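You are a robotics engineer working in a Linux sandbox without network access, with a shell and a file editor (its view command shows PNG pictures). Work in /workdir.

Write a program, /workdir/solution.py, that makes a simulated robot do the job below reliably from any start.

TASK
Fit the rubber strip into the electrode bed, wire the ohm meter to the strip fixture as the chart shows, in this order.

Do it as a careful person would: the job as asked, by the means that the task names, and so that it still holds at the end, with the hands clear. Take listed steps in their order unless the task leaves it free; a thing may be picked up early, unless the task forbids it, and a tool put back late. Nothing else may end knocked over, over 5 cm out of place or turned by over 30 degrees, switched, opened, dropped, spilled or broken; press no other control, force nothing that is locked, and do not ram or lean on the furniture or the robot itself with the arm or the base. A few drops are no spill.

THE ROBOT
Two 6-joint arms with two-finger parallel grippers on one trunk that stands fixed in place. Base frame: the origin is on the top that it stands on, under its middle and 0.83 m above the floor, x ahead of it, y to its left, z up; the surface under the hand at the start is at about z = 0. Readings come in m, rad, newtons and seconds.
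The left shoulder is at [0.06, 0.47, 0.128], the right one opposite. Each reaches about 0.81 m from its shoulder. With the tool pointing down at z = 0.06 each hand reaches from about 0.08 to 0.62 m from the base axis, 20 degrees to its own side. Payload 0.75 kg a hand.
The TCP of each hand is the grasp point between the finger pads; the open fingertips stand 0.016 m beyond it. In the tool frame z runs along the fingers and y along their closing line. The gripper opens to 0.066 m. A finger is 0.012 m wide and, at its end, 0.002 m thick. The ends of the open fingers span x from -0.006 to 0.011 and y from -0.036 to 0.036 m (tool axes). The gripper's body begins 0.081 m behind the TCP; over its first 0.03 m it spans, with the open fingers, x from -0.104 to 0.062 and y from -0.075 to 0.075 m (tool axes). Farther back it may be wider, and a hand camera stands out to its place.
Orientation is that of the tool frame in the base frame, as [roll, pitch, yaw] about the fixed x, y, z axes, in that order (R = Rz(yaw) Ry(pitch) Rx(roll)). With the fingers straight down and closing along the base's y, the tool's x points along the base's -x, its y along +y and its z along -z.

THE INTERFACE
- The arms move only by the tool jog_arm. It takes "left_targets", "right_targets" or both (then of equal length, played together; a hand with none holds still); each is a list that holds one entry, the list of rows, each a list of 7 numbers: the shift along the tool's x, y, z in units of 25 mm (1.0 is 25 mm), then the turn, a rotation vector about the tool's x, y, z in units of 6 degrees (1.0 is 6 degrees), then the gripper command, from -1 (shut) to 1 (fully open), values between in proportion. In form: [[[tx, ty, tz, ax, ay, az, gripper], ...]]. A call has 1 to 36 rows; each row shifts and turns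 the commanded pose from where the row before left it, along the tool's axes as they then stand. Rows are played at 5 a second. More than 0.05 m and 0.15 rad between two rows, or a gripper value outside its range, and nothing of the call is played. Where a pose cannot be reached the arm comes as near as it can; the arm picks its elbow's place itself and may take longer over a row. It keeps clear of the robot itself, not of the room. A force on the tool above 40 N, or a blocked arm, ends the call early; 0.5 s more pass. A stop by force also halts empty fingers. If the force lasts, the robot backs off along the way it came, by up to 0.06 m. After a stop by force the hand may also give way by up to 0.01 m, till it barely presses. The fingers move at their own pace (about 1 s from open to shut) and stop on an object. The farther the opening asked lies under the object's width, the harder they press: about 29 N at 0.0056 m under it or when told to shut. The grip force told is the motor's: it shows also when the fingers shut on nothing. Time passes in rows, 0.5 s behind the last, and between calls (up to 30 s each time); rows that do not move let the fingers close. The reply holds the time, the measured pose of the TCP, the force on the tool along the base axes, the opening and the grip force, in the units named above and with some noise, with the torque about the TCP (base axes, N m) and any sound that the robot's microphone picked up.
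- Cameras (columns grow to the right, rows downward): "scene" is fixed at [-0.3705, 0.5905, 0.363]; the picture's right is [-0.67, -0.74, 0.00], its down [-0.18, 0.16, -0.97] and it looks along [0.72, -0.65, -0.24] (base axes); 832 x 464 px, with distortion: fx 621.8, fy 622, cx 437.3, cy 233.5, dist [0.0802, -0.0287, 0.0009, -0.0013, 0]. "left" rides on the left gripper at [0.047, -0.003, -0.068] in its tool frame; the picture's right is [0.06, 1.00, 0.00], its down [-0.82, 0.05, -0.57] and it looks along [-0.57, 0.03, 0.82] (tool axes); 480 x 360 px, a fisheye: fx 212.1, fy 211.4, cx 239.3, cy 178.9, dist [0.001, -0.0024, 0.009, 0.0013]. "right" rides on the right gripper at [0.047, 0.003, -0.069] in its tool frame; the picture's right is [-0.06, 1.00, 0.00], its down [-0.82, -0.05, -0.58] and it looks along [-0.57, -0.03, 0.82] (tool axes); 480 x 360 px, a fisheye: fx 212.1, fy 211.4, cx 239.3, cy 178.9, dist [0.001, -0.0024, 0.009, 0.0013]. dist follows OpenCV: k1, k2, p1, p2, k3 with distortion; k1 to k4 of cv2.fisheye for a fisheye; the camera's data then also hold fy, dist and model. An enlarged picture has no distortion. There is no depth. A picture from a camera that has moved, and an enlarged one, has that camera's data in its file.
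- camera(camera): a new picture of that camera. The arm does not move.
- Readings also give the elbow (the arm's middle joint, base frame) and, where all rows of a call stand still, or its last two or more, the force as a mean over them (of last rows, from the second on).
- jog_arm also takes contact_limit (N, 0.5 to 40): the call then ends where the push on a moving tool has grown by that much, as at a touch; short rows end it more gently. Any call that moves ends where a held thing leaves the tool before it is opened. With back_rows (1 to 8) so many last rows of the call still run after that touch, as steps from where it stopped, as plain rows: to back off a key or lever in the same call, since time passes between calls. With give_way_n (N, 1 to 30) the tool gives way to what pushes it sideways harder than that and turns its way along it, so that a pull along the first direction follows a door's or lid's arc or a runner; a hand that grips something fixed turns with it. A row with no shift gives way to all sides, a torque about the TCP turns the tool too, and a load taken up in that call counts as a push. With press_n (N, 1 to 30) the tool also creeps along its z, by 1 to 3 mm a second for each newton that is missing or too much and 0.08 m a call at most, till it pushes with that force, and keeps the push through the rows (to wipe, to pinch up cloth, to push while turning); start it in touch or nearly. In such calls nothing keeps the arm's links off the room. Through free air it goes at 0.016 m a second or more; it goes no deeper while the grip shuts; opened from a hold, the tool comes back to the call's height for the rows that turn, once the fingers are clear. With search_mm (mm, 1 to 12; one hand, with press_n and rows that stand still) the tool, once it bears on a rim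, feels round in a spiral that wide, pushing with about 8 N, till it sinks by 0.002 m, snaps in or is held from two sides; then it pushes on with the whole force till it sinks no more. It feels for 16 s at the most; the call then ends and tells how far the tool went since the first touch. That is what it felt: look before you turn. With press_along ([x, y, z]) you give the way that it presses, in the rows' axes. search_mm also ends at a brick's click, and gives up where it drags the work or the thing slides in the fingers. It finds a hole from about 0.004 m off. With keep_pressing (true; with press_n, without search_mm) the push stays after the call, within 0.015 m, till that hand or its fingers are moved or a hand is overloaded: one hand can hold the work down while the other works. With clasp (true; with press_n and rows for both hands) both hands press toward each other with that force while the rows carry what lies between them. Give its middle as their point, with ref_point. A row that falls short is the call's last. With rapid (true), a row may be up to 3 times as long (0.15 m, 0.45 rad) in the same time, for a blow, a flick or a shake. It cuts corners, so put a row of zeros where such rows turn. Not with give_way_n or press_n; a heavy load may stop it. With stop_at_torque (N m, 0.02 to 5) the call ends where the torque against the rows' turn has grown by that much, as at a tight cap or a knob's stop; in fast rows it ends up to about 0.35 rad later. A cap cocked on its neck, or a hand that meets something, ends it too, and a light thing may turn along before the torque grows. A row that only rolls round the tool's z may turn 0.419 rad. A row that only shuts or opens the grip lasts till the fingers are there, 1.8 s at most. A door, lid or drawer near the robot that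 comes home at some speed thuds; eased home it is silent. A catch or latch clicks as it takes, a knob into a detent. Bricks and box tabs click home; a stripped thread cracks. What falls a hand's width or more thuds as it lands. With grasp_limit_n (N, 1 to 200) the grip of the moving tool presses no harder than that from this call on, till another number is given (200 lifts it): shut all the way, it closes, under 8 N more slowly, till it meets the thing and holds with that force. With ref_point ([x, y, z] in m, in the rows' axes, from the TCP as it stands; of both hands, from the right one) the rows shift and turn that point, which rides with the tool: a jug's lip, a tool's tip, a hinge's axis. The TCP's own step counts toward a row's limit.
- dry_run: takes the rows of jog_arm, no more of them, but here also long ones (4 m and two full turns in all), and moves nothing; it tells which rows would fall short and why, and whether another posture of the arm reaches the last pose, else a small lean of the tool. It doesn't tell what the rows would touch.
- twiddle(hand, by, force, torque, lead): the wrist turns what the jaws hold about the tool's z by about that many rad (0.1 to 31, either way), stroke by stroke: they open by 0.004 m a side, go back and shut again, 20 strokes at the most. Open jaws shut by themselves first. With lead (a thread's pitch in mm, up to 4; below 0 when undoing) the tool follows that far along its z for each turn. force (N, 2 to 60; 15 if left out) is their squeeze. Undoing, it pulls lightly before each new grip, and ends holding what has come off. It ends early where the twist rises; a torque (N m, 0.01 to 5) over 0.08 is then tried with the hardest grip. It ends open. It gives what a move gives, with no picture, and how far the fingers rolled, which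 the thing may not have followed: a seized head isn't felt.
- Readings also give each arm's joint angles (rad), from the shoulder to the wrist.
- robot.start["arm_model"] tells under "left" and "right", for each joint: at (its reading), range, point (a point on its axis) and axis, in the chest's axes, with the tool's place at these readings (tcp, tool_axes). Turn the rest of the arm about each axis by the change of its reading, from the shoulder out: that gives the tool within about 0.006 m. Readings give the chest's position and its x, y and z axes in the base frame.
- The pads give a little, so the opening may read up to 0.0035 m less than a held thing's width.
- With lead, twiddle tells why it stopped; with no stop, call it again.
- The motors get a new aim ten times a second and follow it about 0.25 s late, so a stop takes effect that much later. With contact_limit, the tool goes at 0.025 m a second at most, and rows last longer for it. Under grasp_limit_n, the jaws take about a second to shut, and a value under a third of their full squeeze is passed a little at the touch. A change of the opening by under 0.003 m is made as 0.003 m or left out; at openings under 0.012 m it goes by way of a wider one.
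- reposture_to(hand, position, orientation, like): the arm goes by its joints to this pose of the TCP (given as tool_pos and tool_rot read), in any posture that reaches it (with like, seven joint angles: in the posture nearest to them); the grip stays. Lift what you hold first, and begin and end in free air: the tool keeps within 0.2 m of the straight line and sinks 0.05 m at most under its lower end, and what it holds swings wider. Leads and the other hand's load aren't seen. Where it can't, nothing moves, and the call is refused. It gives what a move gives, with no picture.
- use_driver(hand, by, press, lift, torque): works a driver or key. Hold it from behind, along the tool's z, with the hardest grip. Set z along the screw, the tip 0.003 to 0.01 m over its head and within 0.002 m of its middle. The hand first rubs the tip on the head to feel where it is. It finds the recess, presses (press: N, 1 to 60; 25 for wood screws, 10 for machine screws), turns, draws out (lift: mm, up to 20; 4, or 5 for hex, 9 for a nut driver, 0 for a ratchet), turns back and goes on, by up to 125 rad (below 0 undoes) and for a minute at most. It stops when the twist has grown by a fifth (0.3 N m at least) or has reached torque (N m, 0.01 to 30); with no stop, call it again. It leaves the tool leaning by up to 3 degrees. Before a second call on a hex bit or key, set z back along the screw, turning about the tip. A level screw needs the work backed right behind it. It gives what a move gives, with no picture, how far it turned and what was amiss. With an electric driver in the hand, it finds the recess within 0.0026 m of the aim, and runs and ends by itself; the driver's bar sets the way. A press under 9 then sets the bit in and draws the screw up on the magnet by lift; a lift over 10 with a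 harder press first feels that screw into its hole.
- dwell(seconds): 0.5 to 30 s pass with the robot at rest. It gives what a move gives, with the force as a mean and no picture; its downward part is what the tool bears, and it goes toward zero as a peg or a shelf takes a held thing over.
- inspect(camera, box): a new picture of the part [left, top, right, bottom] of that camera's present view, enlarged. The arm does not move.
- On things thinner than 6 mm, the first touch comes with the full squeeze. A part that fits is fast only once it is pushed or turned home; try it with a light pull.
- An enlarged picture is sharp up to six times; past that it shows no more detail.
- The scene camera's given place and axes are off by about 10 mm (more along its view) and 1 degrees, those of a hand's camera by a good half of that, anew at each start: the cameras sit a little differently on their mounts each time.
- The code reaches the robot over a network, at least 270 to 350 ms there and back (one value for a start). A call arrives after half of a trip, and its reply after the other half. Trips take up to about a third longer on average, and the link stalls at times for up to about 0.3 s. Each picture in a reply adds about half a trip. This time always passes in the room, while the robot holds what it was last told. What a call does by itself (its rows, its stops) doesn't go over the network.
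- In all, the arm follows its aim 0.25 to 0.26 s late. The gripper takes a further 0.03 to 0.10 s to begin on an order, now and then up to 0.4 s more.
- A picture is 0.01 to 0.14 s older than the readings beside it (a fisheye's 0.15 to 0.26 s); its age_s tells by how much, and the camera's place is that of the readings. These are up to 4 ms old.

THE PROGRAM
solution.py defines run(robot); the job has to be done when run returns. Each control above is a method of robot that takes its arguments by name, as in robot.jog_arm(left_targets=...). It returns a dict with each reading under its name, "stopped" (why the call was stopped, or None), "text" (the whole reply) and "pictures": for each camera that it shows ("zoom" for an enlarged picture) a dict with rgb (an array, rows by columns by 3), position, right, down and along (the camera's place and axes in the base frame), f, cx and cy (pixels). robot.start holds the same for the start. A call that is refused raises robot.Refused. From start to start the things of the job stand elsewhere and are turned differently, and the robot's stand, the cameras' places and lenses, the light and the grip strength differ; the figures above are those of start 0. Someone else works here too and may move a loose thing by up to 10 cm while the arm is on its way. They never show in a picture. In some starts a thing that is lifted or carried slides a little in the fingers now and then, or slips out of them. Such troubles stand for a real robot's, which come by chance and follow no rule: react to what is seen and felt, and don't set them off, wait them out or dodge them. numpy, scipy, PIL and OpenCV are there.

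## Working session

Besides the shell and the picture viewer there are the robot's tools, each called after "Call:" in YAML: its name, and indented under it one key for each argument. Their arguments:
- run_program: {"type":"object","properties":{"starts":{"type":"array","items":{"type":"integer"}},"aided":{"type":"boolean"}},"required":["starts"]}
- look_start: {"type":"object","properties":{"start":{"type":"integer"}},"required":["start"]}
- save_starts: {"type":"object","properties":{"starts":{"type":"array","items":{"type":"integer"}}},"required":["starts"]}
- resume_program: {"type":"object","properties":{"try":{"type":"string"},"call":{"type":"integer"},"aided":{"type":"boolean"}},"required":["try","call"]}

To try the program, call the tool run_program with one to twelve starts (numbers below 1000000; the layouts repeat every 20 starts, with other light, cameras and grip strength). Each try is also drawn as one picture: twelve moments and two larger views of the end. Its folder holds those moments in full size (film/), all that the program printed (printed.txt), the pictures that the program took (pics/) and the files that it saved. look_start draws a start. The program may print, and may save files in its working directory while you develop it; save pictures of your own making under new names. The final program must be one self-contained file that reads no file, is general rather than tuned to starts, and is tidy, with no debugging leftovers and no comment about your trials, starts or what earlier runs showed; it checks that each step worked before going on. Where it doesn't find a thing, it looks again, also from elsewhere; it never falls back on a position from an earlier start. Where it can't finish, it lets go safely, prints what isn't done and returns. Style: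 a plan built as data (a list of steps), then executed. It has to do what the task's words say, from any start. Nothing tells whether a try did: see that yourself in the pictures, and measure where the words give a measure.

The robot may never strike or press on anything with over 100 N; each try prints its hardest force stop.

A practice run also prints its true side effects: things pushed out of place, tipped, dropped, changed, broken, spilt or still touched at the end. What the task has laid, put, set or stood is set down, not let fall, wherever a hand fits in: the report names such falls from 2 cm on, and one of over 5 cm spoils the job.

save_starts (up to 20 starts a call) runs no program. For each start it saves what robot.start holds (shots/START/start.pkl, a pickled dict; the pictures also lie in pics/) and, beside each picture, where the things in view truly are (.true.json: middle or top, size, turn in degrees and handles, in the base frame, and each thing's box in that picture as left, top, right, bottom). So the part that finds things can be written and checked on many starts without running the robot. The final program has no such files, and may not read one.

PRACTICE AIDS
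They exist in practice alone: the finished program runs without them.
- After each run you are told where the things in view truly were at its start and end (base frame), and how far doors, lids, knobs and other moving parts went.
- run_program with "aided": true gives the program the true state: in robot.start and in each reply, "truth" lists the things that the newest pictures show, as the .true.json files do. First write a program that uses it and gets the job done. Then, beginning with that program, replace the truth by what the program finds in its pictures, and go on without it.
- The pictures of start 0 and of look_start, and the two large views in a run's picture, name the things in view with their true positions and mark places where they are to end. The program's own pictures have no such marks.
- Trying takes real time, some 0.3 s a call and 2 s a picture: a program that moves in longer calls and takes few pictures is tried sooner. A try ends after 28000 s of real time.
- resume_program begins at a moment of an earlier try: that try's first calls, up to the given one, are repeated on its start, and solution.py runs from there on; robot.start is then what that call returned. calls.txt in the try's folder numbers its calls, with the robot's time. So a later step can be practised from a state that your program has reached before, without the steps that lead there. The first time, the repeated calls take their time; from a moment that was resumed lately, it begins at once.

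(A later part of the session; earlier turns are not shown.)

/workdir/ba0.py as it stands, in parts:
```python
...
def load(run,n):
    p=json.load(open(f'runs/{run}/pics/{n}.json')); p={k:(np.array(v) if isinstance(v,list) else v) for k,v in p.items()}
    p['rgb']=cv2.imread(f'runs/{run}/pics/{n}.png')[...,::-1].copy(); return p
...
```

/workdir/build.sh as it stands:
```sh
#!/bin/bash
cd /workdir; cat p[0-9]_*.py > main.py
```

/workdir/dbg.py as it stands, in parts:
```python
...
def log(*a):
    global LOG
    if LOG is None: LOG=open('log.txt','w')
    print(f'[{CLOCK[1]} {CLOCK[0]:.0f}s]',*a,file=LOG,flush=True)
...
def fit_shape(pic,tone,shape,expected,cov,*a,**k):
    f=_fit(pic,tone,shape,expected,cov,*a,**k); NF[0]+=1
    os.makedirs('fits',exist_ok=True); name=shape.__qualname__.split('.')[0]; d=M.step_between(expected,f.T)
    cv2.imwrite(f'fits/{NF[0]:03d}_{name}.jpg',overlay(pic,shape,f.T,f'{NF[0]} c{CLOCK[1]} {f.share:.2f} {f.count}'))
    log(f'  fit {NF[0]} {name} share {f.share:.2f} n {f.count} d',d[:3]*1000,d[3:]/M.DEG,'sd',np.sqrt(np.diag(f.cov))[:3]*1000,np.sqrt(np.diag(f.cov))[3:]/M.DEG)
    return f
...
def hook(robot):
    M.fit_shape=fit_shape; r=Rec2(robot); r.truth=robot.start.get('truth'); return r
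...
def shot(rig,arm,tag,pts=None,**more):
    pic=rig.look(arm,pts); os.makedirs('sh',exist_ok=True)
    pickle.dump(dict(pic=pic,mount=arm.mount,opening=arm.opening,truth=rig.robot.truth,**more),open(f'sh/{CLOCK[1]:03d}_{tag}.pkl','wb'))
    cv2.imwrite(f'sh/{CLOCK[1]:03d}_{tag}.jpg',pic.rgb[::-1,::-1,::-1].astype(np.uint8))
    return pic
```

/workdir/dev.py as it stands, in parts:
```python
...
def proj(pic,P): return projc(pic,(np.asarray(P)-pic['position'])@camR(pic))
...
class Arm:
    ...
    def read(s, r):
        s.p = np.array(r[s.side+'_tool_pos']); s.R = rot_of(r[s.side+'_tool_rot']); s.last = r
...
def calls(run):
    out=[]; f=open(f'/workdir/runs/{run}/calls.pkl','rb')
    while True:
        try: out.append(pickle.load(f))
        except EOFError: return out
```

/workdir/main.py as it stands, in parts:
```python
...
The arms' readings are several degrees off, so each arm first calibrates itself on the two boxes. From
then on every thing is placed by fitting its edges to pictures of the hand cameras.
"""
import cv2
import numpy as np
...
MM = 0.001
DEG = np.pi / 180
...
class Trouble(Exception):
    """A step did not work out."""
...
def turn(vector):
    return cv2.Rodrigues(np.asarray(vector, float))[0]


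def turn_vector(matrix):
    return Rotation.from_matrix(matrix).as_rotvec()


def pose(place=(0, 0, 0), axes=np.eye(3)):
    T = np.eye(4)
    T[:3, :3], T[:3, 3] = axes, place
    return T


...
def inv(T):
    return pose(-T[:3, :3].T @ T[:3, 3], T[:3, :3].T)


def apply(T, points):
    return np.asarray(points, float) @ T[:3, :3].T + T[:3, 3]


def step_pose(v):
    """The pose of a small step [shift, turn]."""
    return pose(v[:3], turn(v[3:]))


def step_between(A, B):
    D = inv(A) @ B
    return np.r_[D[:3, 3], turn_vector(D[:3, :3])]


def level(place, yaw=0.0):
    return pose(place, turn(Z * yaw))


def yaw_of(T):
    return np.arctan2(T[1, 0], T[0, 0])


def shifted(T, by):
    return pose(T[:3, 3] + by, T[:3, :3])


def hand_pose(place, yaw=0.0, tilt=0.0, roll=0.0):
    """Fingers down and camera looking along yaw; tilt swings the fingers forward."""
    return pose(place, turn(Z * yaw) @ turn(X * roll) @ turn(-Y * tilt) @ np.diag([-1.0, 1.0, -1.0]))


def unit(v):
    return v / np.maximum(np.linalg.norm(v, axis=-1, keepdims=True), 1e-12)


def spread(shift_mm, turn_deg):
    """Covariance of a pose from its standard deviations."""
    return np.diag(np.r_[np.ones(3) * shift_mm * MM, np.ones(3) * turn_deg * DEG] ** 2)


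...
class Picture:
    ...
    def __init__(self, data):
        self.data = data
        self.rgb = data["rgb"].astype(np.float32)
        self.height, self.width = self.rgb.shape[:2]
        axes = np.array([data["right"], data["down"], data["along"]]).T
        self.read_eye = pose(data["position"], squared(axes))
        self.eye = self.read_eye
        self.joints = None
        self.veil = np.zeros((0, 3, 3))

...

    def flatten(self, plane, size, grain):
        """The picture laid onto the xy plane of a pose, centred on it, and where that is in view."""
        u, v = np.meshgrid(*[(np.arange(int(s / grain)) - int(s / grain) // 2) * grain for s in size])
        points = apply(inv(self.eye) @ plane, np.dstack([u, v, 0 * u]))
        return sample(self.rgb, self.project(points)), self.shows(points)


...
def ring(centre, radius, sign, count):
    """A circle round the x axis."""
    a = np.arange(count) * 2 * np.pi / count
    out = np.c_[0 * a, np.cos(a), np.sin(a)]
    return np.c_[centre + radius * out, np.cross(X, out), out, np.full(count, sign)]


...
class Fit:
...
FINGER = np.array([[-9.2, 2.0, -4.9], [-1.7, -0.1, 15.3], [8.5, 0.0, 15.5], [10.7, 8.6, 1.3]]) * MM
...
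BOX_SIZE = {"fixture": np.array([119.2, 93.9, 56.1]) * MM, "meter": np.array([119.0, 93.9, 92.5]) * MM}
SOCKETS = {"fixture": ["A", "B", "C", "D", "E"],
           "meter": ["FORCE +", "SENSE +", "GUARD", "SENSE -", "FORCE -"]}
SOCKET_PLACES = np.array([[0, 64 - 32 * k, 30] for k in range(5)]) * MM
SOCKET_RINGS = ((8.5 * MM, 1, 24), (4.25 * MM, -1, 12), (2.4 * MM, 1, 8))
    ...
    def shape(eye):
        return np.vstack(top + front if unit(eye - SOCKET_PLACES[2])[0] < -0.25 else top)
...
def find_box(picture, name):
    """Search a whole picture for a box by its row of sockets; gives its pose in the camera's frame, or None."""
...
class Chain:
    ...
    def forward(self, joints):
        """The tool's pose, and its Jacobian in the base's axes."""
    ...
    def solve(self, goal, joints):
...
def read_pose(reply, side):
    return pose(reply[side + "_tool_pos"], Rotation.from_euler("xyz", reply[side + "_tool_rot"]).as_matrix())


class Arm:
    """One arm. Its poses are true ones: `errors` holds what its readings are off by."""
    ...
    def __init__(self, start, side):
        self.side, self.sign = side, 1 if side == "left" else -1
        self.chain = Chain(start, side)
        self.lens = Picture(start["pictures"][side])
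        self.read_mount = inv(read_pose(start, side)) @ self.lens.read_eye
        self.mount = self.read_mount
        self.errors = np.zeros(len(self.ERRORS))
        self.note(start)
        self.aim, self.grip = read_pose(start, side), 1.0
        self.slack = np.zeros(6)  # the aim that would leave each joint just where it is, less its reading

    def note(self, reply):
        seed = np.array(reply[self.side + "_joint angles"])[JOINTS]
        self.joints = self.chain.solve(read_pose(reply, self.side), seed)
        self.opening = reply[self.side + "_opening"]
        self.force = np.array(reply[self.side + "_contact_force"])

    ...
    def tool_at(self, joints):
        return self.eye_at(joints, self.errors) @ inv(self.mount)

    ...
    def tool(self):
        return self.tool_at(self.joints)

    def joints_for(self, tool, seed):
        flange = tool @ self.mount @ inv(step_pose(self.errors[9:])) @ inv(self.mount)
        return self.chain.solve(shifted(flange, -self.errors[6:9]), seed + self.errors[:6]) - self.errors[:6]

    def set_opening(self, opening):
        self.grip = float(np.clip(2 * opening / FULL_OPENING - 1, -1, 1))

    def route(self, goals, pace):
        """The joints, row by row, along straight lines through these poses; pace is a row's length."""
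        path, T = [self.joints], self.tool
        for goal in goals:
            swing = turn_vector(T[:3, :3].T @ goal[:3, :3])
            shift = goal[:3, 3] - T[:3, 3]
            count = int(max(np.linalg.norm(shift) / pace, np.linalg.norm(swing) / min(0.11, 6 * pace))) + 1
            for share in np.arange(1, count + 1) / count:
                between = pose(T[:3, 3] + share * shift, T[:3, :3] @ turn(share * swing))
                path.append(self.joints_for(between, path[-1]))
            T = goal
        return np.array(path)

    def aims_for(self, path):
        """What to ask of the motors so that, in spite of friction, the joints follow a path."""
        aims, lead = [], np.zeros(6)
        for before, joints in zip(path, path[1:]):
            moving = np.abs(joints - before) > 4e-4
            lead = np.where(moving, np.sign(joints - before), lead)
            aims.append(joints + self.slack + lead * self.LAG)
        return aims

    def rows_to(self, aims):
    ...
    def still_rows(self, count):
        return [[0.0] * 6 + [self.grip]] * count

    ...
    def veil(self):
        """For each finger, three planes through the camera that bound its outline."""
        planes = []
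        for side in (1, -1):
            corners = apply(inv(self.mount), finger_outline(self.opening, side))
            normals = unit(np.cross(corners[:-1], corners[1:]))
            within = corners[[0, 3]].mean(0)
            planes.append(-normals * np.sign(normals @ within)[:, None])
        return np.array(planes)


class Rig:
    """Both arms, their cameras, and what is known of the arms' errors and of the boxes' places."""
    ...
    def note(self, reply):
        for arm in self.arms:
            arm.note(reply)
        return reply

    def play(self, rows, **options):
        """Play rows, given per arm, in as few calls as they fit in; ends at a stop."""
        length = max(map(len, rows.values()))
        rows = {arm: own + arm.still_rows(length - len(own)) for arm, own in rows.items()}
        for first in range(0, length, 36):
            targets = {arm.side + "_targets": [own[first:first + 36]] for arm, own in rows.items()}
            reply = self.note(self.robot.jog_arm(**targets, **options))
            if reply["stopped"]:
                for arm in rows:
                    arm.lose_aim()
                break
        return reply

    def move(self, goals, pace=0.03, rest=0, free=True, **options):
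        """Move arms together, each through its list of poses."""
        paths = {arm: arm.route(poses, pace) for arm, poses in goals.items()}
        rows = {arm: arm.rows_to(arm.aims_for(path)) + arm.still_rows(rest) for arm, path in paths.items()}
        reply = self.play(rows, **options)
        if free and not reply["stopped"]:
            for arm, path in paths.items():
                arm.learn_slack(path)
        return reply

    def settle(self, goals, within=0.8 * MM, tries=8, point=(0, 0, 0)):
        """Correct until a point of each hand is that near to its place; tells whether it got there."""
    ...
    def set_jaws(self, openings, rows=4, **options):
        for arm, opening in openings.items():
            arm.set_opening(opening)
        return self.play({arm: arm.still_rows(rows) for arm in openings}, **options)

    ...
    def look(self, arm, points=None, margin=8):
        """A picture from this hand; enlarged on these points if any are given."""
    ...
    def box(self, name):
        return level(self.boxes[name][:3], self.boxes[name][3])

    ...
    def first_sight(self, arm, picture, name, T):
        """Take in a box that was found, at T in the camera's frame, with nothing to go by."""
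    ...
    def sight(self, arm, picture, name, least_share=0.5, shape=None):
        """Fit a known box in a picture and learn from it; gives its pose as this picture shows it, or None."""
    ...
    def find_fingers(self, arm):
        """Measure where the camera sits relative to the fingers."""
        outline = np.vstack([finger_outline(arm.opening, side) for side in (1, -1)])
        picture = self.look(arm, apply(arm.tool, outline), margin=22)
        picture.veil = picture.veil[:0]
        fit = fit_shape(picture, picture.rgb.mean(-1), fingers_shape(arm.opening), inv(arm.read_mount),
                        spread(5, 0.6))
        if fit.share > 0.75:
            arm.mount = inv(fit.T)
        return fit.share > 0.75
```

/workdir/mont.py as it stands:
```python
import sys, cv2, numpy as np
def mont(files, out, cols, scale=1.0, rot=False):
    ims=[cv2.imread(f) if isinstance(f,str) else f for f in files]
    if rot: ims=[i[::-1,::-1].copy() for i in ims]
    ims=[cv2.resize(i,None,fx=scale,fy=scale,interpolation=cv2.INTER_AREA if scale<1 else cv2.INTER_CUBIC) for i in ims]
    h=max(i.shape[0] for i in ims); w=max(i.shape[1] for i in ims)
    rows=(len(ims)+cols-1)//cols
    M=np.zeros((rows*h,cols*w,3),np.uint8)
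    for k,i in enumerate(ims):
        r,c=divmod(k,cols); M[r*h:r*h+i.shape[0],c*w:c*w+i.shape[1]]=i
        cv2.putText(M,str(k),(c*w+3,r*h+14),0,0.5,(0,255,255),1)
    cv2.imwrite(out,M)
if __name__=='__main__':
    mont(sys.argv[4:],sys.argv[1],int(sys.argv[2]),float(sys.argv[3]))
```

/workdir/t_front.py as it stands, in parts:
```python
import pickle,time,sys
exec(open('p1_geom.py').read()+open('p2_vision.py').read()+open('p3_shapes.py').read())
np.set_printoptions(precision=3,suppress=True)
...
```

```bash
cd /workdir && cat > t_hand.py <<'EOF'
from main import *
import dev,pickle
from mont import mont
C=dev.calls('006_start0'); d=pickle.load(open('runs/006_start0/rig.pkl','rb')); L=d['left']
ims=[]
for i,(n,k,r) in enumerate(C):
    if n=='inspect' and k['camera']=='scene':
        L.note(C[i-1][2]); T=L.tool; pic=r['pictures']['zoom']; im=pic['rgb'][...,::-1].copy()
        im=cv2.convertScaleAbs(im,alpha=2.0); im=cv2.resize(im,None,fx=2,fy=2,interpolation=cv2.INTER_CUBIC)
        first=not ims
        tip=dev.proj(pic,apply(T,[.0034,0,.0155]))*2; want=np.array([560,576] if first else [1644-1082,572])/1.3*2
        pr=lambda p: tuple((dev.proj(pic,apply(T,np.array(p)*MM))*2+want-tip).round().astype(int))
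        for z in range(-120,21,20):
            f=(lambda a:[0,a,z]) if first else (lambda a:[a,0,z])
            for a in range(-100,101,20): cv2.circle(im,pr(f(a)),2,(0,0,255) if a else (0,255,0),-1)
            cv2.putText(im,str(z),pr(f(100)),0,.5,(255,0,255),1)
        ims.append(im[280:,380:1300])
mont(ims,'v/a.png',2,1)
EOF
python3 t_hand.py
```

```text
(no output)
```

View /workdir/v/a.png

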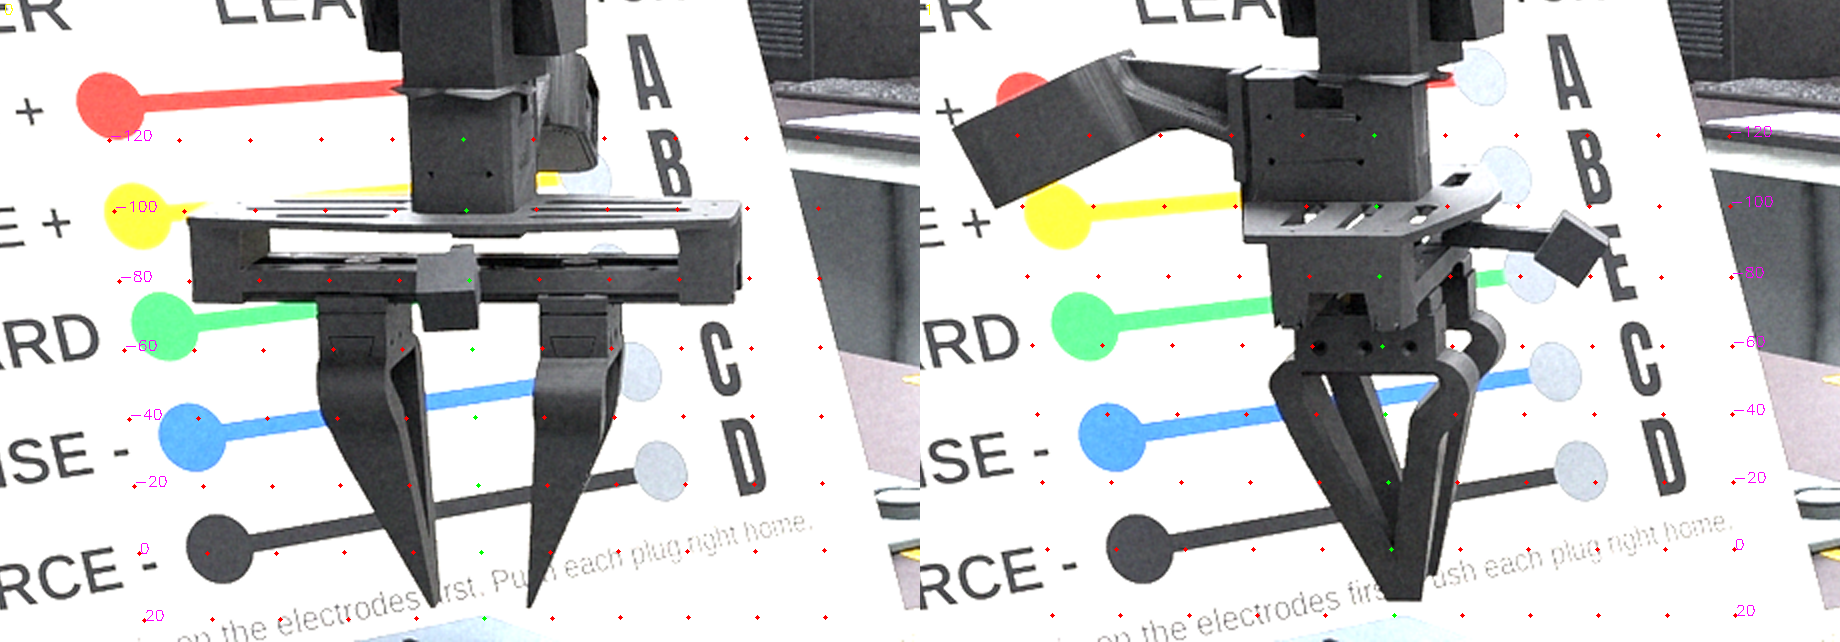

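```bash
cd /workdir && cat > t_stiff.py <<'EOF'
from main import *
import dev,pickle
np.set_printoptions(precision=2,suppress=True,linewidth=200)
D={'left':[],'right':[]}
for run in ['006_start0','006_start1','006_start6','007_start0','007_start1']:
    C=dev.calls(run); A={s:Arm(C[0][2],s) for s in D}
    for n,k,r in C[1:]:
        if n!='jog_arm': continue
        for s,a in A.items():
            rows=k.get(s+'_targets',[[]])[0]
            for w in rows: a.aim=a.aim@step_pose(np.r_[np.array(w[:3])*.025,np.array(w[3:6])*6*DEG])
            a.note(r)
            if not rows: continue
            J=a.chain.forward(a.joints)[1]; tau=J.T@np.r_[a.force,r[s+'_wrist_torque']]
            D[s].append(np.r_[a.chain.solve(a.aim,a.joints)-a.joints,tau,int(run[-1])+10*int(run[2])])
for s in D:
    d=np.array(D[s])
    for run in np.unique(d[:,12]):
        e=d[d[:,12]==run]
        print(s,run,len(e),[ (np.polyfit(e[:,j],-e[:,6+j],1).round(2).tolist(),round(np.corrcoef(e[:,j],-e[:,6+j])[0,1],2).item()) for j in range(6)])
import matplotlib; matplotlib.use('Agg'); import matplotlib.pyplot as plt
f,ax=plt.subplots(2,6,figsize=(18,6))
for i,s in enumerate(D):
    d=np.array(D[s])
    for j in range(6): ax[i,j].scatter(d[:,j]*1000,-d[:,6+j],c=np.unique(d[:,12],return_inverse=True)[1],s=8)
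plt.tight_layout(); plt.savefig('v/a.png',dpi=90)
EOF
python3 t_stiff.py
```

```text
left 60.0 39 [([31.69, -0.04], 0.23), ([38.93, -0.22], 0.61), ([167.67, -0.03], 0.83), ([-2.26, -0.03], -0.05), ([-19.04, 0.06], -0.12), ([-0.85, -0.01], -0.11)]
left 61.0 37 [([20.08, -0.08], 0.12), ([35.69, -0.12], 0.68), ([155.66, 0.54], 0.85), ([16.78, -0.09], 0.46), ([-70.56, 0.04], -0.41), ([-0.77, -0.01], -0.1)]
left 66.0 37 [([6.27, -0.03], 0.04), ([32.02, -0.31], 0.6), ([157.3, 0.75], 0.75), ([17.77, -0.05], 0.46), ([-22.45, 0.15], -0.13), ([0.02, -0.0], 0.0)]
left 70.0 14 [([10.81, -0.11], 0.15), ([222.44, -0.26], 0.9), ([165.78, 0.17], 0.89), ([-24.7, 0.07], -0.41), ([78.35, -0.16], 0.54), ([13.26, 0.0], 0.98)]
left 71.0 12 [([-1.72, -0.09], -0.01), ([33.28, -0.28], 0.6), ([127.85, 0.37], 0.73), ([-2.71, -0.09], -0.1), ([32.6, -0.01], 0.26), ([1.58, -0.01], 0.37)]
right 60.0 37 [([-10.58, -0.11], -0.06), ([21.56, -0.12], 0.42), ([172.41, -0.05], 0.89), ([11.2, -0.06], 0.21), ([-43.21, 0.08], -0.22), ([-3.11, -0.01], -0.45)]
right 61.0 37 [([5.51, -0.02], 0.05), ([27.89, 0.08], 0.63), ([193.33, -0.07], 0.88), ([12.74, -0.14], 0.43), ([-24.31, 0.06], -0.13), ([-1.22, -0.01], -0.11)]
right 66.0 37 [([16.42, -0.09], 0.22), ([20.8, -0.19], 0.44), ([127.62, 0.21], 0.79), ([0.37, -0.07], 0.01), ([-32.17, 0.05], -0.2), ([-2.75, -0.03], -0.39)]
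right 70.0 6 [([-49.81, -0.04], -0.29), ([22.75, -0.08], 0.33), ([163.87, -0.05], 0.88), ([-6.4, 0.03], -0.07), ([15.17, -0.26], 0.04), ([-2.12, -0.02], -0.39)]
right 71.0 6 [([-43.83, -0.06], -0.3), ([31.82, 0.19], 0.65), ([213.53, 0.07], 0.91), ([8.62, -0.14], 0.45), ([-206.55, -0.58], -0.61), ([0.39, -0.01], 0.13)]Traceback (most recent call last):
  File "/workdir/t_stiff.py", line 21, in <module>
    import matplotlib; matplotlib.use('Agg'); import matplotlib.pyplot as plt
    ^^^^^^^^^^^^^^^^^
ModuleNotFoundError: No module named 'matplotlib'
```

```bash
cd /workdir
git init -q 2>/dev/null; printf 'runs\nshots\nv\npics\nstart0\n__pycache__\n' > .gitignore; mv p4_arm.py p5_arm.py; cat > p4_things.py <<'EOF'
# ---------------------------------------------------------------- loose things

def solid_outline(parts, eye, spacing, hiders=()):
    """Edge samples round convex parts, each a cloud of corners, as seen from eye; the tone falls outward."""
    ahead = unit(parts[0].mean(0) - eye)
    across = unit(np.cross(ahead, Y if abs(ahead[1]) < 0.7 else X))
    axes = np.array([across, np.cross(ahead, across), ahead])

    def flat(points):
        seen = (points - eye) @ axes.T
        return (1000 * seen[:, :2] / seen[:, 2:]).astype(np.float32)

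    hulls = [part[cv2.convexHull(flat(part), returnPoints=False)[:, 0]] for part in [*parts, *hiders]]
    rows = []
    for hull in hulls[:len(parts)]:
        loop = np.vstack([hull, hull[:1]])
        way = np.r_[0, np.cumsum(np.linalg.norm(np.diff(flat(loop), axis=0), axis=1))]
        at = np.arange(0, way[-1], 1000 * spacing / np.linalg.norm(hull.mean(0) - eye))
        k = np.searchsorted(way, at, side="right") - 1
        points = loop[k] + ((at - way[k]) / (way[k + 1] - way[k]))[:, None] * (loop[k + 1] - loop[k])
        tangent = unit(loop[k + 1] - loop[k])
        out = unit(np.cross(tangent, points - eye))
        out *= np.sign((out * (points - hull.mean(0))).sum(1))[:, None]
        others = [flat(other) for other in hulls if other is not hull]
        free = [all(cv2.pointPolygonTest(other, (float(u), float(v)), True) < -3 for other in others)
                for u, v in flat(points)]
        rows.append(np.c_[points, tangent, out, -np.ones(len(k))][free])
    return np.vstack(rows)


def corners(low, high, rounding=0.0):
    signs = np.array(list(product((-1, 1), repeat=3)))
    ball = unit(np.array([v for v in product(range(3), repeat=3) if max(v) == 2], float))
    middle, half = np.add(low, high) / 2, np.subtract(high, low) / 2
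    return np.unique((middle + signs[:, None] * (half - rounding + rounding * ball)).reshape(-1, 3), axis=0)


def cone(*ends):
    return np.vstack([ring(X * x, radius, 0, 24)[:, :3] for x, radius in ends])


# A plug's frame lies at the root of its pin; x points along the pin.
PIN = 18 * MM
PLUG_BODY = corners([-30, -6, -6], [0, 6, 6], 2) * MM
PLUG_RELIEF = cone((-30, 4.5), (-40, 3)) * MM
PLUG_CORD = cone((-40, 2.5), (-60, 3.5)) * MM
PLUG_SPAN = corners([-46, -10, -6], [20, 10, 6]) * MM

# For each colour of lead: its hue in degrees, and the mix of red, green and blue that sets it off from grey.
COLOURS = {"red": (0, [1, -0.5, -0.5]), "yellow": (47, [0.5, 0.5, -1]), "green": (135, [-0.5, 1, -0.5]),
           "blue": (220, [-0.5, -0.5, 1]), "black": (None, [-0.5, -0.5, -0.5])}

# A template is a list of (x from, x to, |y| from, |y| to, weight), in mm: the weighted means that make its score.
PLUG_TEMPLATE = [(-27, -3, 0, 4.5, 1.0), (-48, -32, 0, 2, 0.3), (-30, 0, 11, 15, -0.5), (6, 16, 0, 8, -0.7),
                 (-48, -38, 8, 13, -0.3)]


def plug_shape(eye):
    return solid_outline([PLUG_BODY, PLUG_RELIEF], eye, 0.7 * MM, [PLUG_CORD])


def tone_of(picture, colour):
    return picture.rgb @ np.float32(COLOURS[colour][1])


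def likeness(rgb, colour, grain):
    """How much each pixel of a flattened picture looks like this colour, from 0 to 1."""
    hue, saturation, value = cv2.split(cv2.cvtColor(rgb, cv2.COLOR_RGB2HSV))
    if colour == "black":
        around = cv2.medianBlur(value.astype(np.uint8), 2 * int(0.03 / grain) + 1) + 1.0
        return np.clip((1 - value / around) / 0.4, 0, 1) * np.clip((0.5 - saturation) / 0.15, 0, 1)
    off = np.abs((hue - COLOURS[colour][0] + 180) % 360 - 180)
    return np.clip((24 - off) / 8, 0, 1) * np.clip((saturation - 0.3) / 0.2, 0, 1) * (value > 30)


def find_flat(picture, colour, template, middle, size, least, grain=1.5 * MM):
    """Things of this colour and outline that lie level round a place: (score, pose), the best first."""
    flat, seen = picture.flatten(pose(middle), size, grain)
    seen = seen.astype(np.float32)
    like = (likeness(flat, colour, grain) * seen).astype(np.float32)
    half = int(np.abs(np.array(template)[:, :4]).max() * MM / grain) + 3
    u, v = np.meshgrid(*[np.arange(-half, half + 1) * grain / MM] * 2)
    yaws, scores = np.arange(0, 360, 6) * DEG, []
    for yaw in yaws:
        x, y = u * np.cos(yaw) + v * np.sin(yaw), np.abs(v * np.cos(yaw) - u * np.sin(yaw))
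        zones = [np.clip(np.min([x - x0, x1 - x, y - y0 if y0 else y1 - y, y1 - y], 0) + 0.5, 0, 1)
                 for x0, x1, y0, y1, _ in template]
        kernel = sum(zone * row[4] / zone.sum() for zone, row in zip(zones, template))
        scores.append(cv2.filter2D(like, -1, kernel.astype(np.float32), borderType=cv2.BORDER_CONSTANT))
    best, which, found = np.max(scores, 0), np.argmax(scores, 0), []
    while best.max() > least and len(found) < 4:
        _, score, _, peak = cv2.minMaxLoc(best)
        place = np.r_[(peak - np.array(best.shape[::-1]) // 2) * grain, 0] + middle
        found.append((score, level(place, yaws[which[peak[::-1]]])))
        cv2.circle(best, peak, int(0.02 / grain), 0, -1)
    return found


EOF
sed -i 's/^import cv2$/from itertools import product\n\nimport cv2/' p1_geom.py && ./build.sh && cat > t_find.py <<'EOF'
import pickle,glob,time
from main import *
np.set_printoptions(precision=3,suppress=True,linewidth=200)
for f in sorted(glob.glob('runs/007_start*/sh/*.pkl')):
    if not any(k in f for k in('near','high')): continue
    s=pickle.load(open(f,'rb')); print(f,s['P'][:3,3],yaw_of(s['P'])/DEG)
    for c in COLOURS:
        t=time.time(); r=find_flat(s['pic'],c,PLUG_TEMPLATE,s['P'][:3,3],(.4,.4) if 'high' in f else (.15,.15),.4)
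        print('  ',c,[(round(a,2),T[:2,3],round(yaw_of(T)/DEG)) for a,T in r],round(time.time()-t,2))
EOF
python3 t_find.py
```

```text
runs/007_start0/sh/022_high_yellow.pkl [0.295 0.301 0.014] 84.39560962331514
   red [(1.3, array([0.2  , 0.308]), 84), (1.05, array([0.203, 0.275]), -72), (0.86, array([0.194, 0.257]), -96), (0.82, array([0.193, 0.233]), -96)] 0.28
   yellow [(1.3, array([0.296, 0.299]), 84), (1.02, array([0.292, 0.257]), -96), (0.9, array([0.289, 0.238]), -96), (0.87, array([0.286, 0.277]), -120)] 0.27
   green [(1.28, array([0.232, 0.31 ]), 84), (1.01, array([0.227, 0.263]), -96), (0.88, array([0.236, 0.281]), -66), (0.74, array([0.224, 0.235]), -96)] 0.28
   blue [(1.3, array([0.164, 0.316]), 90), (1.07, array([0.172, 0.275]), -72), (0.88, array([0.163, 0.226]), -90), (0.86, array([0.157, 0.289]), -126)] 0.25
   black [(1.23, array([0.11 , 0.356]), -132), (1.23, array([0.172, 0.418]), 42), (1.17, array([0.265, 0.308]), 84), (0.96, array([0.14 , 0.377]), 24)] 0.26
runs/007_start0/sh/024_near_yellow.pkl [0.295 0.301 0.014] 84.39560962331514
   red [] 0.1
   yellow [(1.3, array([0.295, 0.304]), 84), (1.18, array([0.29 , 0.257]), -96), (0.89, array([0.299, 0.275]), -72), (0.79, array([0.293, 0.323]), 90)] 0.1
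   green [] 0.09
   blue [] 0.09
   black [(0.74, array([0.269, 0.263]), -84), (0.67, array([0.266, 0.295]), 96), (0.52, array([0.289, 0.275]), -12), (0.46, array([0.256, 0.278]), -174)] 0.09
runs/007_start1/sh/022_high_yellow.pkl [0.259 0.31  0.014] 84.61124421745752
   red [(1.3, array([0.163, 0.321]), 84), (1.04, array([0.165, 0.28 ]), -78), (0.87, array([0.154, 0.237]), -96), (0.86, array([0.153, 0.297]), -120)] 0.24
   yellow [(1.3, array([0.258, 0.31 ]), 84), (1.05, array([0.252, 0.256]), -96), (1.02, array([0.247, 0.276]), -114), (0.82, array([0.264, 0.286]), -66)] 0.25
   green [(1.28, array([0.195, 0.319]), 84), (1.0, array([0.196, 0.279]), -78), (0.79, array([0.183, 0.294]), -126), (0.71, array([0.189, 0.259]), -96)] 0.23
   blue [(1.29, array([0.127, 0.325]), 90), (1.06, array([0.133, 0.285]), -78), (0.84, array([0.12, 0.3 ]), -126), (0.8, array([0.126, 0.232]), -90)] 0.25
   black [(1.21, array([0.165, 0.417]), 42), (1.17, array([0.228, 0.319]), 84), (1.17, array([0.1  , 0.355]), -138), (0.97, array([0.13 , 0.372]), 18)] 0.21
runs/007_start1/sh/024_near_yellow.pkl [0.259 0.31  0.014] 84.61124421745752
   red [] 0.08
   yellow [(1.3, array([0.258, 0.312]), 84), (1.2, array([0.253, 0.268]), -96), (0.86, array([0.247, 0.288]), -120), (0.83, array([0.256, 0.331]), 90)] 0.08
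   green [] 0.08
   blue [] 0.08
   black [(0.82, array([0.232, 0.271]), -84), (0.74, array([0.231, 0.307]), 90), (0.56, array([0.247, 0.297]), 36), (0.51, array([0.222, 0.289]), 174)] 0.08
```

```bash
cd /workdir && python3 - <<'EOF'
import re
s=open('p4_things.py').read()
s=s.replace('''PLUG_TEMPLATE = [(-27, -3, 0, 4.5, 1.0), (-48, -32, 0, 2, 0.3), (-30, 0, 11, 15, -0.5), (6, 16, 0, 8, -0.7),
                 (-48, -38, 8, 13, -0.3)]
''','''PLUG_TEMPLATE = [(-27, -3, 3, 5.5, 0.8), (-48, -30, 0, 2, 0.2), (-30, 0, 11, 15, -0.5), (6, 16, 0, 8, -0.6),
                 (-52, -43, 5, 11, -0.4)]
STRIP_TEMPLATE = [(-47, 47, 0, 8, 1.0), (-50, 50, 15, 21, -0.7), (-63, -55, 0, 10, -0.3), (55, 63, 0, 10, -0.3)]

# The strip's frame lies in its middle; x runs along it.
STRIP = corners([-50, -10, -3], [50, 10, 3]) * MM


def strip_shape(eye):
    return solid_outline([STRIP], eye, 1.5 * MM)
''')
s=s.replace('''    seen = seen.astype(np.float32)
    like = (likeness(flat, colour, grain) * seen).astype(np.float32)
''','''    like = np.where(seen, likeness(flat, colour, grain), 0.25).astype(np.float32)
''')
open('p4_things.py','w').write(s)

s=open('p2_vision.py').read()
s=s.replace("self.veil = np.zeros((0, 3, 3))","self.veil = []")
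s=s.replace('''    def flatten(self''','''    def hide(self, points):
        """Take no notice of what lies behind the convex body with these corners (camera frame)."""
        hull = points[cv2.convexHull(np.float32(points[:, :2] / points[:, 2:]), returnPoints=False)[:, 0]]
        normals = unit(np.cross(hull, np.roll(hull, 1, 0)))
        self.veil = [*self.veil, -normals * np.sign(normals @ hull.mean(0))[:, None]]

    def flatten(self''')
open('p2_vision.py','w').write(s)

s=open('p5_arm.py').read()
s=s.replace('''        return np.array(planes)
''','''        return planes
''').replace("picture.veil = picture.veil[:0]","picture.veil = []").replace("corners = apply(inv(self.mount), finger","outline = apply(inv(self.mount), finger").replace("np.cross(corners[:-1], corners[1:])","np.cross(outline[:-1], outline[1:])").replace("within = corners[[0, 3]]","within = outline[[0, 3]]")
old=s[s.index("    def route(self"):s.index("    def aims_for")]
new='''    def posture(self, tool):
        """The joints for a pose, with the wrist's roll within half a turn."""
        joints = self.joints_for(tool, self.home)
        return np.r_[joints[:5], wrap(joints[5])]

    def reaches(self, tool):
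        try:
            joints = self.posture(tool)
        except Trouble:
            return False
        return min((joints - self.chain.low).min(), (self.chain.high - joints).min()) > 2 * DEG

    def rows_for(self, start, goal, pace):
        swing = np.linalg.norm(step_between(start, goal)[3:])
        if swing > 1.0:
            swing = max(swing, np.abs(self.posture(goal) - self.posture(start)).max())
        return int(max(np.linalg.norm(goal[:3, 3] - start[:3, 3]) / pace, swing / min(0.11, 6 * pace))) + 1

    def route(self, goals, counts):
        """The joints, row by row, along straight lines through these poses. Wide turns go the wrist's way round."""
        path, T = [self.joints], self.tool
        for goal, count in zip(goals, counts):
            swing, first = turn_vector(T[:3, :3].T @ goal[:3, :3]), path[-1]
            wide = np.linalg.norm(swing) > 2.0
            last = self.posture(goal) if wide else None
            for share in np.arange(1, count + 1) / count:
                axes = self.tool_at(first + share * (last - first))[:3, :3] if wide else T[:3, :3] @ turn(share * swing)
                path.append(self.joints_for(pose(T[:3, 3] + share * (goal - T)[:3, 3], axes), path[-1]))
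            T = goal
        return np.array(path)

'''
s=s.replace(old,new)
s=s.replace('''        self.aim, self.grip = read_pose(start, side), 1.0
''','''        self.home, self.aim, self.grip = self.joints, read_pose(start, side), 1.0
''')
s=s.replace('''        """Move arms together, each through its list of poses."""
        paths = {arm: arm.route(poses, pace) for arm, poses in goals.items()}
''','''        """Move arms in step, each through as many poses; pace is the longest way in a row."""
        counts = np.max([[arm.rows_for(*leg, pace) for leg in zip([arm.tool, *poses], poses)]
                         for arm, poses in goals.items()], 0)
        paths = {arm: arm.route(poses, counts) for arm, poses in goals.items()}
''')
open('p5_arm.py','w').write(s)
s=open('p1_geom.py').read()
s=s.replace('''def shifted(''','''def wrap(angle):
    return (angle + np.pi) % (2 * np.pi) - np.pi


def shifted(''')
open('p1_geom.py','w').write(s)
EOF
cat > p6_job.py <<'EOF'
# ---------------------------------------------------------------- the job

TRAVEL = 0.075  # the hands' height between the leads and the sockets
PLUG_TILT = 20 * DEG
FINGERTIP = FINGER[1:3] * [1, 0, 1]

# Points on the underside of a hand that holds a plug (tool frame): rail, knuckles, camera, fingers.
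HAND = np.array([*product(range(-35, 41, 25), range(-75, 76, 5), [-79]), *product([-28, 0, 28], [-41, 41], [-50]),
                 *product([40, 62], [-10, 10], [-62]), *product([-6, 10], [-19, 19], [5])]) * MM


class Thing:
    """A loose thing: `place` is where it was last seen lying, `held` its pose in the hand."""

    def __init__(self, name, arm, colour):
        self.name, self.arm, self.colour = name, arm, colour
        self.place = self.held = None

    def fit(self, picture, expected, cov):
        return fit_shape(picture, tone_of(picture, self.colour), self.shape, expected, cov)


class Strip(Thing):
    WIDTH, OPENING, HEIGHT = 0.020, 0.040, 0.019
    SPAN = corners([-56, -16, -3], [56, 16, 3]) * MM
    shape, template = staticmethod(strip_shape), STRIP_TEMPLATE

    def grasps(self):
        """Poses for the hand that takes it, the best first."""
        middle, yaw = self.place[:3, 3], yaw_of(self.place)
        if np.sin(yaw) < 0:
            self.place = self.place @ level([0, 0, 0], np.pi)
        depth = 4.5 * MM if middle[2] > 0.015 else 2.3 * MM
        for lean in (0, 10, -10):
            hand = hand_pose(middle - Z * depth, yaw_of(self.place), 0, lean * DEG)
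            yield hand @ pose(-FINGERTIP.mean(0))


class Plug(Thing):
    WIDTH, OPENING, HEIGHT = 0.012, 0.026, 0.014
    SPAN = PLUG_SPAN
    shape, template = staticmethod(plug_shape), PLUG_TEMPLATE

    def __init__(self, arm, colour, box, socket):
        super().__init__(f"{colour} plug for {socket}", arm, colour)
        self.box, self.socket = box, SOCKET_PLACES[SOCKETS[box].index(socket)]
        self.home = False

    def grasps(self):
        """Poses for the hand that takes it, the best first."""
        middle, yaw = apply(self.place, [-18 * MM, 0, 0]), yaw_of(self.place)
        choices = product((0, 4, -4, 8, -8, 12, -12, 16, -16, 20, -20), (0, 5, -5, 10, -10, 15, -15, 20, -20))
        for skew, lean in sorted(choices, key=lambda choice: np.abs(choice).sum()):
            hand = hand_pose([0, 0, 0], yaw + skew * DEG, PLUG_TILT, lean * DEG)
            tips = apply(hand, FINGERTIP)
            lowest = tips[:, 2].min() - abs(np.sin(lean * DEG)) * self.OPENING / 2
            yield shifted(hand, middle - np.r_[tips.mean(0)[:2], lowest + 5.3 * MM])


class Job:
    def __init__(self, robot):
        self.rig = rig = Rig(robot)
        self.works_on = {rig.left: "meter", rig.right: "fixture"}

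    # ---- getting to know the arms

    def calibrate(self):
        rig = self.rig
        rig.move({arm: [hand_pose([0.22, 0.05 + 0.13 * arm.sign, 0.2], 0, 42 * DEG)] for arm in rig.arms}, rest=1)
        for arm, name in self.works_on.items():
            assert rig.find_fingers(arm)
            picture = rig.look(arm)
            rig.first_sight(arm, picture, name, find_box(picture, name))
            rig.sight(arm, picture, name)
        views = [([-70, 0, 120], 0, 40, 0, False), ([-70, 90, 130], -40, 35, 0, False), ([-70, 10, 170], 20, 5, 0, False),
                 ([-60, 20, 140], 0, 30, -25, False), ([-100, 0, 140], -40, 35, 0, True)]
        for place, yaw, tilt, roll, crosswise in views:
            rig.move({arm: [hand_pose(apply(rig.box(name), np.multiply(place, [MM, MM * arm.sign, MM])),
                                      yaw * DEG * arm.sign, tilt * DEG, roll * DEG * arm.sign)]
                      for arm, name in self.works_on.items()}, rest=2)
            for arm, name in zip(rig.arms, list(self.works_on.values())[::-1 if crosswise else 1]):
                depth, half, height = BOX_SIZE[name]
                span = corners([0, -half, 0], [depth / 3, half, height])
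                rig.sight(arm, rig.look(arm, apply(rig.box(name), span)), name)

    # ---- finding and taking loose things

    def room(self, hand):
        """How far a hand in this pose stays from the boxes."""
        gaps = []
        for name, (depth, half, height) in BOX_SIZE.items():
            points = apply(inv(self.rig.box(name)) @ hand, HAND)
            gaps.append(np.linalg.norm(points - np.clip(points, [0, -half, -1], [depth, half, height]), axis=1).min())
        return min(gaps)

    def grasp_of(self, thing):
        for hand in thing.grasps():
            if self.room(hand) > 5 * MM and thing.arm.reaches(hand):
                return hand
        raise Trouble(f"no room to take the {thing.name}")

    def spot(self, thing, picture, middle, size):
        """Where a picture suggests that the thing lies, within a square round a place; the best first."""
        found = find_flat(picture, thing.colour, thing.template, np.r_[middle[:2], thing.HEIGHT], (size, size), 0.45)
        return [T for _, T in found if np.linalg.norm(T[:2, 3] - thing.arm.chain.points[0][:2]) > 0.13]

    def measure(self, thing, picture, place):
        """The thing's exact pose near a place where it seems to lie, or None."""
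        fit = thing.fit(picture, inv(picture.eye) @ place, spread([4, 4, 5], [3, 3, 5]))
        return picture.eye @ fit.T if fit.share > 0.7 and fit.count > 30 else None

    def look_closely(self, thing):
        picture = self.rig.look(thing.arm, apply(thing.place, thing.SPAN), margin=20)
        guesses = self.spot(thing, picture, thing.place[:3, 3], 0.2)[:2]
        fits = (self.measure(thing, picture, guess) for guess in guesses)
        thing.place = next((T for T in fits if T is not None), None)

    def take(self, things):
        rig = self.rig
        for thing in things:
            thing.arm.set_opening(thing.OPENING)
        hands = {t.arm: self.grasp_of(t) for t in things}
        rig.move({arm: [shifted(hand, Z * 0.06), shifted(hand, Z * 0.03)] for arm, hand in hands.items()}, rest=2)
        for thing in things:
            self.look_closely(thing)
        hands = {t.arm: self.grasp_of(t) for t in things}
        rig.move({arm: [shifted(hand, Z * 0.015), hand] for arm, hand in hands.items()}, pace=0.01, rest=1)
        rig.settle(hands, within=1.2 * MM, tries=2)
        for thing in things:
            thing.held = inv(thing.arm.tool) @ thing.place
        rig.set_jaws({arm: 0 for arm in hands})
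        rig.move({arm: [shifted(hand, Z * 0.03)] for arm, hand in hands.items()}, pace=0.015, rest=2)
        for thing in things:
            self.measure_held(thing)

    def measure_held(self, thing, more=np.zeros((0, 3))):
        arm = thing.arm
        picture = self.rig.look(arm, np.vstack([apply(arm.tool @ thing.held, thing.SPAN), more]))
        fit = thing.fit(picture, inv(arm.mount) @ thing.held, spread([3, 1.5, 2], [4, 4, 4]))
        if fit.share < 0.6:
            return None
        thing.held = arm.mount @ fit.T
        return picture


def socket_shape(place):
    edges = np.vstack([ring(place, radius, sign, 2 * count) for radius, sign, count in SOCKET_RINGS])
    return lambda eye: edges
EOF
cat > solution.py <<'EOF'
import sys; sys.path.insert(0,'/workdir')
from dbg import *
from main import *
def run(robot):
    robot=hook(robot); job=Job(robot); rig=job.rig; L,R=rig.arms
    job.calibrate()
    leads={c:[Plug(L,c,'meter',m),Plug(R,c,'fixture',f)] for c,m,f in [('yellow','SENSE +','B'),('black','FORCE -','D'),('green','GUARD','E')]}
    rig.move({a:[hand_pose([.17,.04+.22*a.sign,.22],0,0)] for a in rig.arms},rest=2)
    pics={a:shot(rig,a,'survey') for a in rig.arms}
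    for c,ps in leads.items():
        for p in ps:
            g=job.spot(p,pics[p.arm],np.array([.2,.04+.22*p.arm.sign]),.36); p.place=g[0]; log(p.name,[(T[:2,3]*1000,round(yaw_of(T)/DEG)) for T in g])
    for c in ['yellow','black']:
        ps=leads[c]
        job.take(ps)
        S={p:rig.box(p.box)@pose(p.socket) for p in ps}
        def at(p,x,z=0):
            H=p.held; roll=np.arctan2(H[2,1],H[1,1])
            return S[p]@pose([x-PIN,0,z])@inv(H)
        rig.move({p.arm:[at(p,-.04,.028),at(p,-.012)] for p in ps},pace=.02,rest=2)
        for p in ps:
            pic=job.measure_held(p,apply(S[p],[[0,0,.012]]))
            pic.hide(apply(inv(p.arm.mount)@p.held,corners([-30,-2.5,-2.5],[18,2.5,2.5])*MM)); pic.hide(apply(inv(p.arm.mount)@p.held,PLUG_BODY))
            S[p]=rig.sight(p.arm,pic,p.box,shape=socket_shape(p.socket))@pose(p.socket)
        def tip(p): return apply(inv(S[p])@p.arm.tool@p.held,[PIN,0,0])*1000
        for k in range(5):
            off=[p for p in ps if k==0 or np.linalg.norm(tip(p)[1:])>.6]
            if not off: break
            rig.move({p.arm:[at(p,-.003)] for p in off},pace=.01,rest=1); log('align',*[tip(p) for p in ps])
        for p in ps: shot(rig,p.arm,'aligned',apply(S[p],[[0,0,.012],[-.03,0,0]]))
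        for x in (3,9,14,18,21,24,27,30):
            go=[p for p in ps if p.arm.force[0]>-28]
            if not go: break
            paths={p.arm:np.array([p.arm.joints,p.arm.joints_for(at(p,x*MM),p.arm.joints)]) for p in go}
            r=rig.play({a:a.rows_to(a.aims_for(path))+a.still_rows(2) for a,path in paths.items()})
            for p in ps: log(c,p.arm.side,x,'tip',tip(p),'F',p.arm.force,'dq',(p.arm.chain.solve(p.arm.aim,p.arm.joints)-p.arm.joints-p.arm.slack)*1000,'tau',-p.arm.chain.forward(p.arm.joints)[1].T@np.r_[p.arm.force,r[p.arm.side+'_wrist_torque']])
            if x in(9,18,30):
                for p in ps: shot(rig,p.arm,'in',apply(S[p],[[0,0,.012],[-.04,0,0]]))
        log([t for t in robot.truth if c+' plug' in t['name']])
        rig.move({p.arm:[p.arm.tool] for p in ps},rest=1,free=False)
        rig.set_jaws({p.arm:.022 for p in ps},rows=3)
        rig.move({p.arm:[shifted(p.arm.tool,[-.006,0,.02]),shifted(p.arm.tool,[-.02,0,.045])] for p in ps},pace=.015,rest=2)
        for p in ps: shot(rig,p.arm,'left',apply(S[p],[[0,0,.012],[-.05,0,0]]))
EOF
./build.sh; python3 t_find.py | cut -c1-150 | head -14
```

```text
runs/007_start0/sh/022_high_yellow.pkl [0.295 0.301 0.014] 84.39560962331514
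   red [(1.0, array([0.196, 0.308]), 90), (0.79, array([0.203, 0.275]), -72), (0.57, array([0.187, 0.265]), -114), (0.56, array([0.187, 0.286]), -126)
   yellow [(1.0, array([0.296, 0.302]), 84), (0.73, array([0.298, 0.26 ]), -78), (0.59, array([0.286, 0.277]), -120), (0.46, array([0.305, 0.28 ]), -5
   green [(0.99, array([0.232, 0.308]), 84), (0.74, array([0.233, 0.266]), -78), (0.59, array([0.223, 0.283]), -120), (0.43, array([0.242, 0.284]), -4
   blue [(1.0, array([0.164, 0.316]), 90), (0.82, array([0.172, 0.272]), -72), (0.65, array([0.158, 0.287]), -120), (0.53, array([0.178, 0.292]), -48)
   black [(0.85, array([0.262, 0.31 ]), 90), (0.76, array([0.107, 0.356]), -138), (0.75, array([0.172, 0.418]), 42), (0.63, array([0.14 , 0.377]), 24)
runs/007_start0/sh/024_near_yellow.pkl [0.295 0.301 0.014] 84.39560962331514
   red [] 0.09
   yellow [(1.0, array([0.295, 0.304]), 84), (0.75, array([0.292, 0.266]), -90), (0.43, array([0.301, 0.284]), -54)] 0.09
   green [] 0.09
   blue [] 0.08
   black [] 0.09
runs/007_start1/sh/022_high_yellow.pkl [0.259 0.31  0.014] 84.61124421745752
   red [(1.0, array([0.159, 0.321]), 90), (0.79, array([0.165, 0.279]), -78), (0.64, array([0.153, 0.295]), -120), (0.5, array([0.172, 0.298]), -48)] 
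```

Call:
run_program:
  starts: [0,3]
  aided: true

```text
start 0: the program crashed; ended at 85 s after 62 calls; force stops 0; side effects: none; picture: runs/008_start0/film.png
truly, at the start (base frame, m): rubber strip middle [0.389, -0.297, 0.019], turned -96.0 degrees; electrode bed top [0.387, -0.06, 0.067], turned -90.0 degrees; blue lead middle [0.146, 0.066, 0.011]; blue plug middle [0.165, 0.304, 0.014], turned -5.0 degrees; blue plug middle [0.127, -0.172, 0.014], turned -5.0 degrees; red lead middle [0.178, 0.064, 0.011]; red plug middle [0.197, 0.302, 0.014], turned -5.0 degrees; red plug middle [0.159, -0.175, 0.014], turned -5.0 degrees; green lead middle [0.21, 0.061, 0.011]; green plug middle [0.228, 0.299, 0.014], turned -5.0 degrees; green plug middle [0.191, -0.177, 0.014], turned -5.0 degrees; black lead middle [0.242, 0.059, 0.011]; black plug middle [0.26, 0.297, 0.014], turned -5.0 degrees; black plug middle [0.223, -0.18, 0.014], turned -5.0 degrees; yellow lead middle [0.273, 0.056, 0.011]; yellow plug middle [0.292, 0.294, 0.014], turned -5.0 degrees
truly, at the end (base frame, m): rubber strip middle [0.389, -0.297, 0.019], turned -96.0 degrees; electrode bed top [0.388, -0.059, 0.067], turned -91.0 degrees; blue lead middle [0.146, 0.066, 0.011]; blue plug middle [0.165, 0.304, 0.014], turned -5.0 degrees; blue plug middle [0.127, -0.172, 0.014], turned -5.0 degrees; red lead middle [0.178, 0.064, 0.011]; red plug middle [0.197, 0.302, 0.014], turned -5.0 degrees; red plug middle [0.159, -0.175, 0.014], turned -5.0 degrees; green lead middle [0.196, 0.063, 0.011]; green plug middle [0.228, 0.299, 0.014], turned -11.0 degrees; green plug middle [0.191, -0.175, 0.014], turned -2.0 degrees; black lead middle [0.241, 0.059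, 0.011]; black plug middle [0.26, 0.297, 0.014], turned -5.0 degrees; black plug middle [0.223, -0.18, 0.014], turned -4.0 degrees; yellow lead middle [0.21, 0.07, 0.014]; yellow plug middle [0.324, 0.191, 0.008], turned -98.0 degrees
Traceback (most recent call last):
  File "solution.py", line 15, in run
    job.take(ps)
    ~~~~~~~~^^^^
  File "/workdir/main.py", line 881, in take
    hands = {t.arm: self.grasp_of(t) for t in things}
                    ~~~~~~~~~~~~~^^^
  File "/workdir/main.py", line 859, in grasp_of
    raise Trouble(f"no room to take the {thing.name}")
main.Trouble: no room to take the black plug for D

start 3: the program ran to its end; ended at 137 s after 101 calls; force stops 0; side effects: none; picture: runs/008_start3/film.png
truly, at the start (base frame, m): rubber strip middle [0.354, -0.198, 0.019], turned -76.0 degrees; electrode bed top [0.338, -0.012, 0.067], turned -90.0 degrees; blue lead middle [0.12, -0.01, 0.011]; blue plug middle [0.135, 0.229, 0.014], turned -4.0 degrees; blue plug middle [0.105, -0.248, 0.014], turned -4.0 degrees; red lead middle [0.152, -0.012, 0.011]; red plug middle [0.167, 0.227, 0.014], turned -4.0 degrees; red plug middle [0.137, -0.25, 0.014], turned -4.0 degrees; green lead middle [0.184, -0.014, 0.011]; green plug middle [0.199, 0.225, 0.014], turned -4.0 degrees; green plug middle [0.169, -0.253, 0.014], turned -4.0 degrees; black lead middle [0.216, -0.016, 0.011]; black plug middle [0.231, 0.223, 0.014], turned -4.0 degrees; black plug middle [0.201, -0.255, 0.014], turned -4.0 degrees; yellow lead middle [0.248, -0.018, 0.011]; yellow plug middle [0.263, 0.22, 0.014], turned -4.0 degrees
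truly, at the end (base frame, m): rubber strip middle [0.354, -0.198, 0.019], turned -76.0 degrees; electrode bed top [0.338, -0.012, 0.067], turned -90.0 degrees; blue lead middle [0.122, -0.01, 0.011]; blue plug middle [0.14, 0.228, 0.014], turned -5.0 degrees; blue plug middle [0.106, -0.249, 0.014], turned -4.0 degrees; red lead middle [0.139, -0.011, 0.011]; red plug middle [0.168, 0.225, 0.014], turned -11.0 degrees; red plug middle [0.138, -0.249, 0.014], turned -1.0 degrees; green lead middle [0.179, -0.014, 0.011]; green plug middle [0.204, 0.224, 0.014], turned -4.0 degrees; green plug middle [0.17, -0.252, 0.014], turned -1.0 degrees; black lead middle [0.174, 0.014, 0.017]; black plug middle [0.278, 0.137, 0.014], turned -94.0 degrees; black plug middle [0.286, -0.045, 0.032], turned 91.0 degrees; yellow lead middle [0.158, 0.112, 0.016]; yellow plug middle [0.27, 0.252, 0.015], turned -77.0 degrees
```

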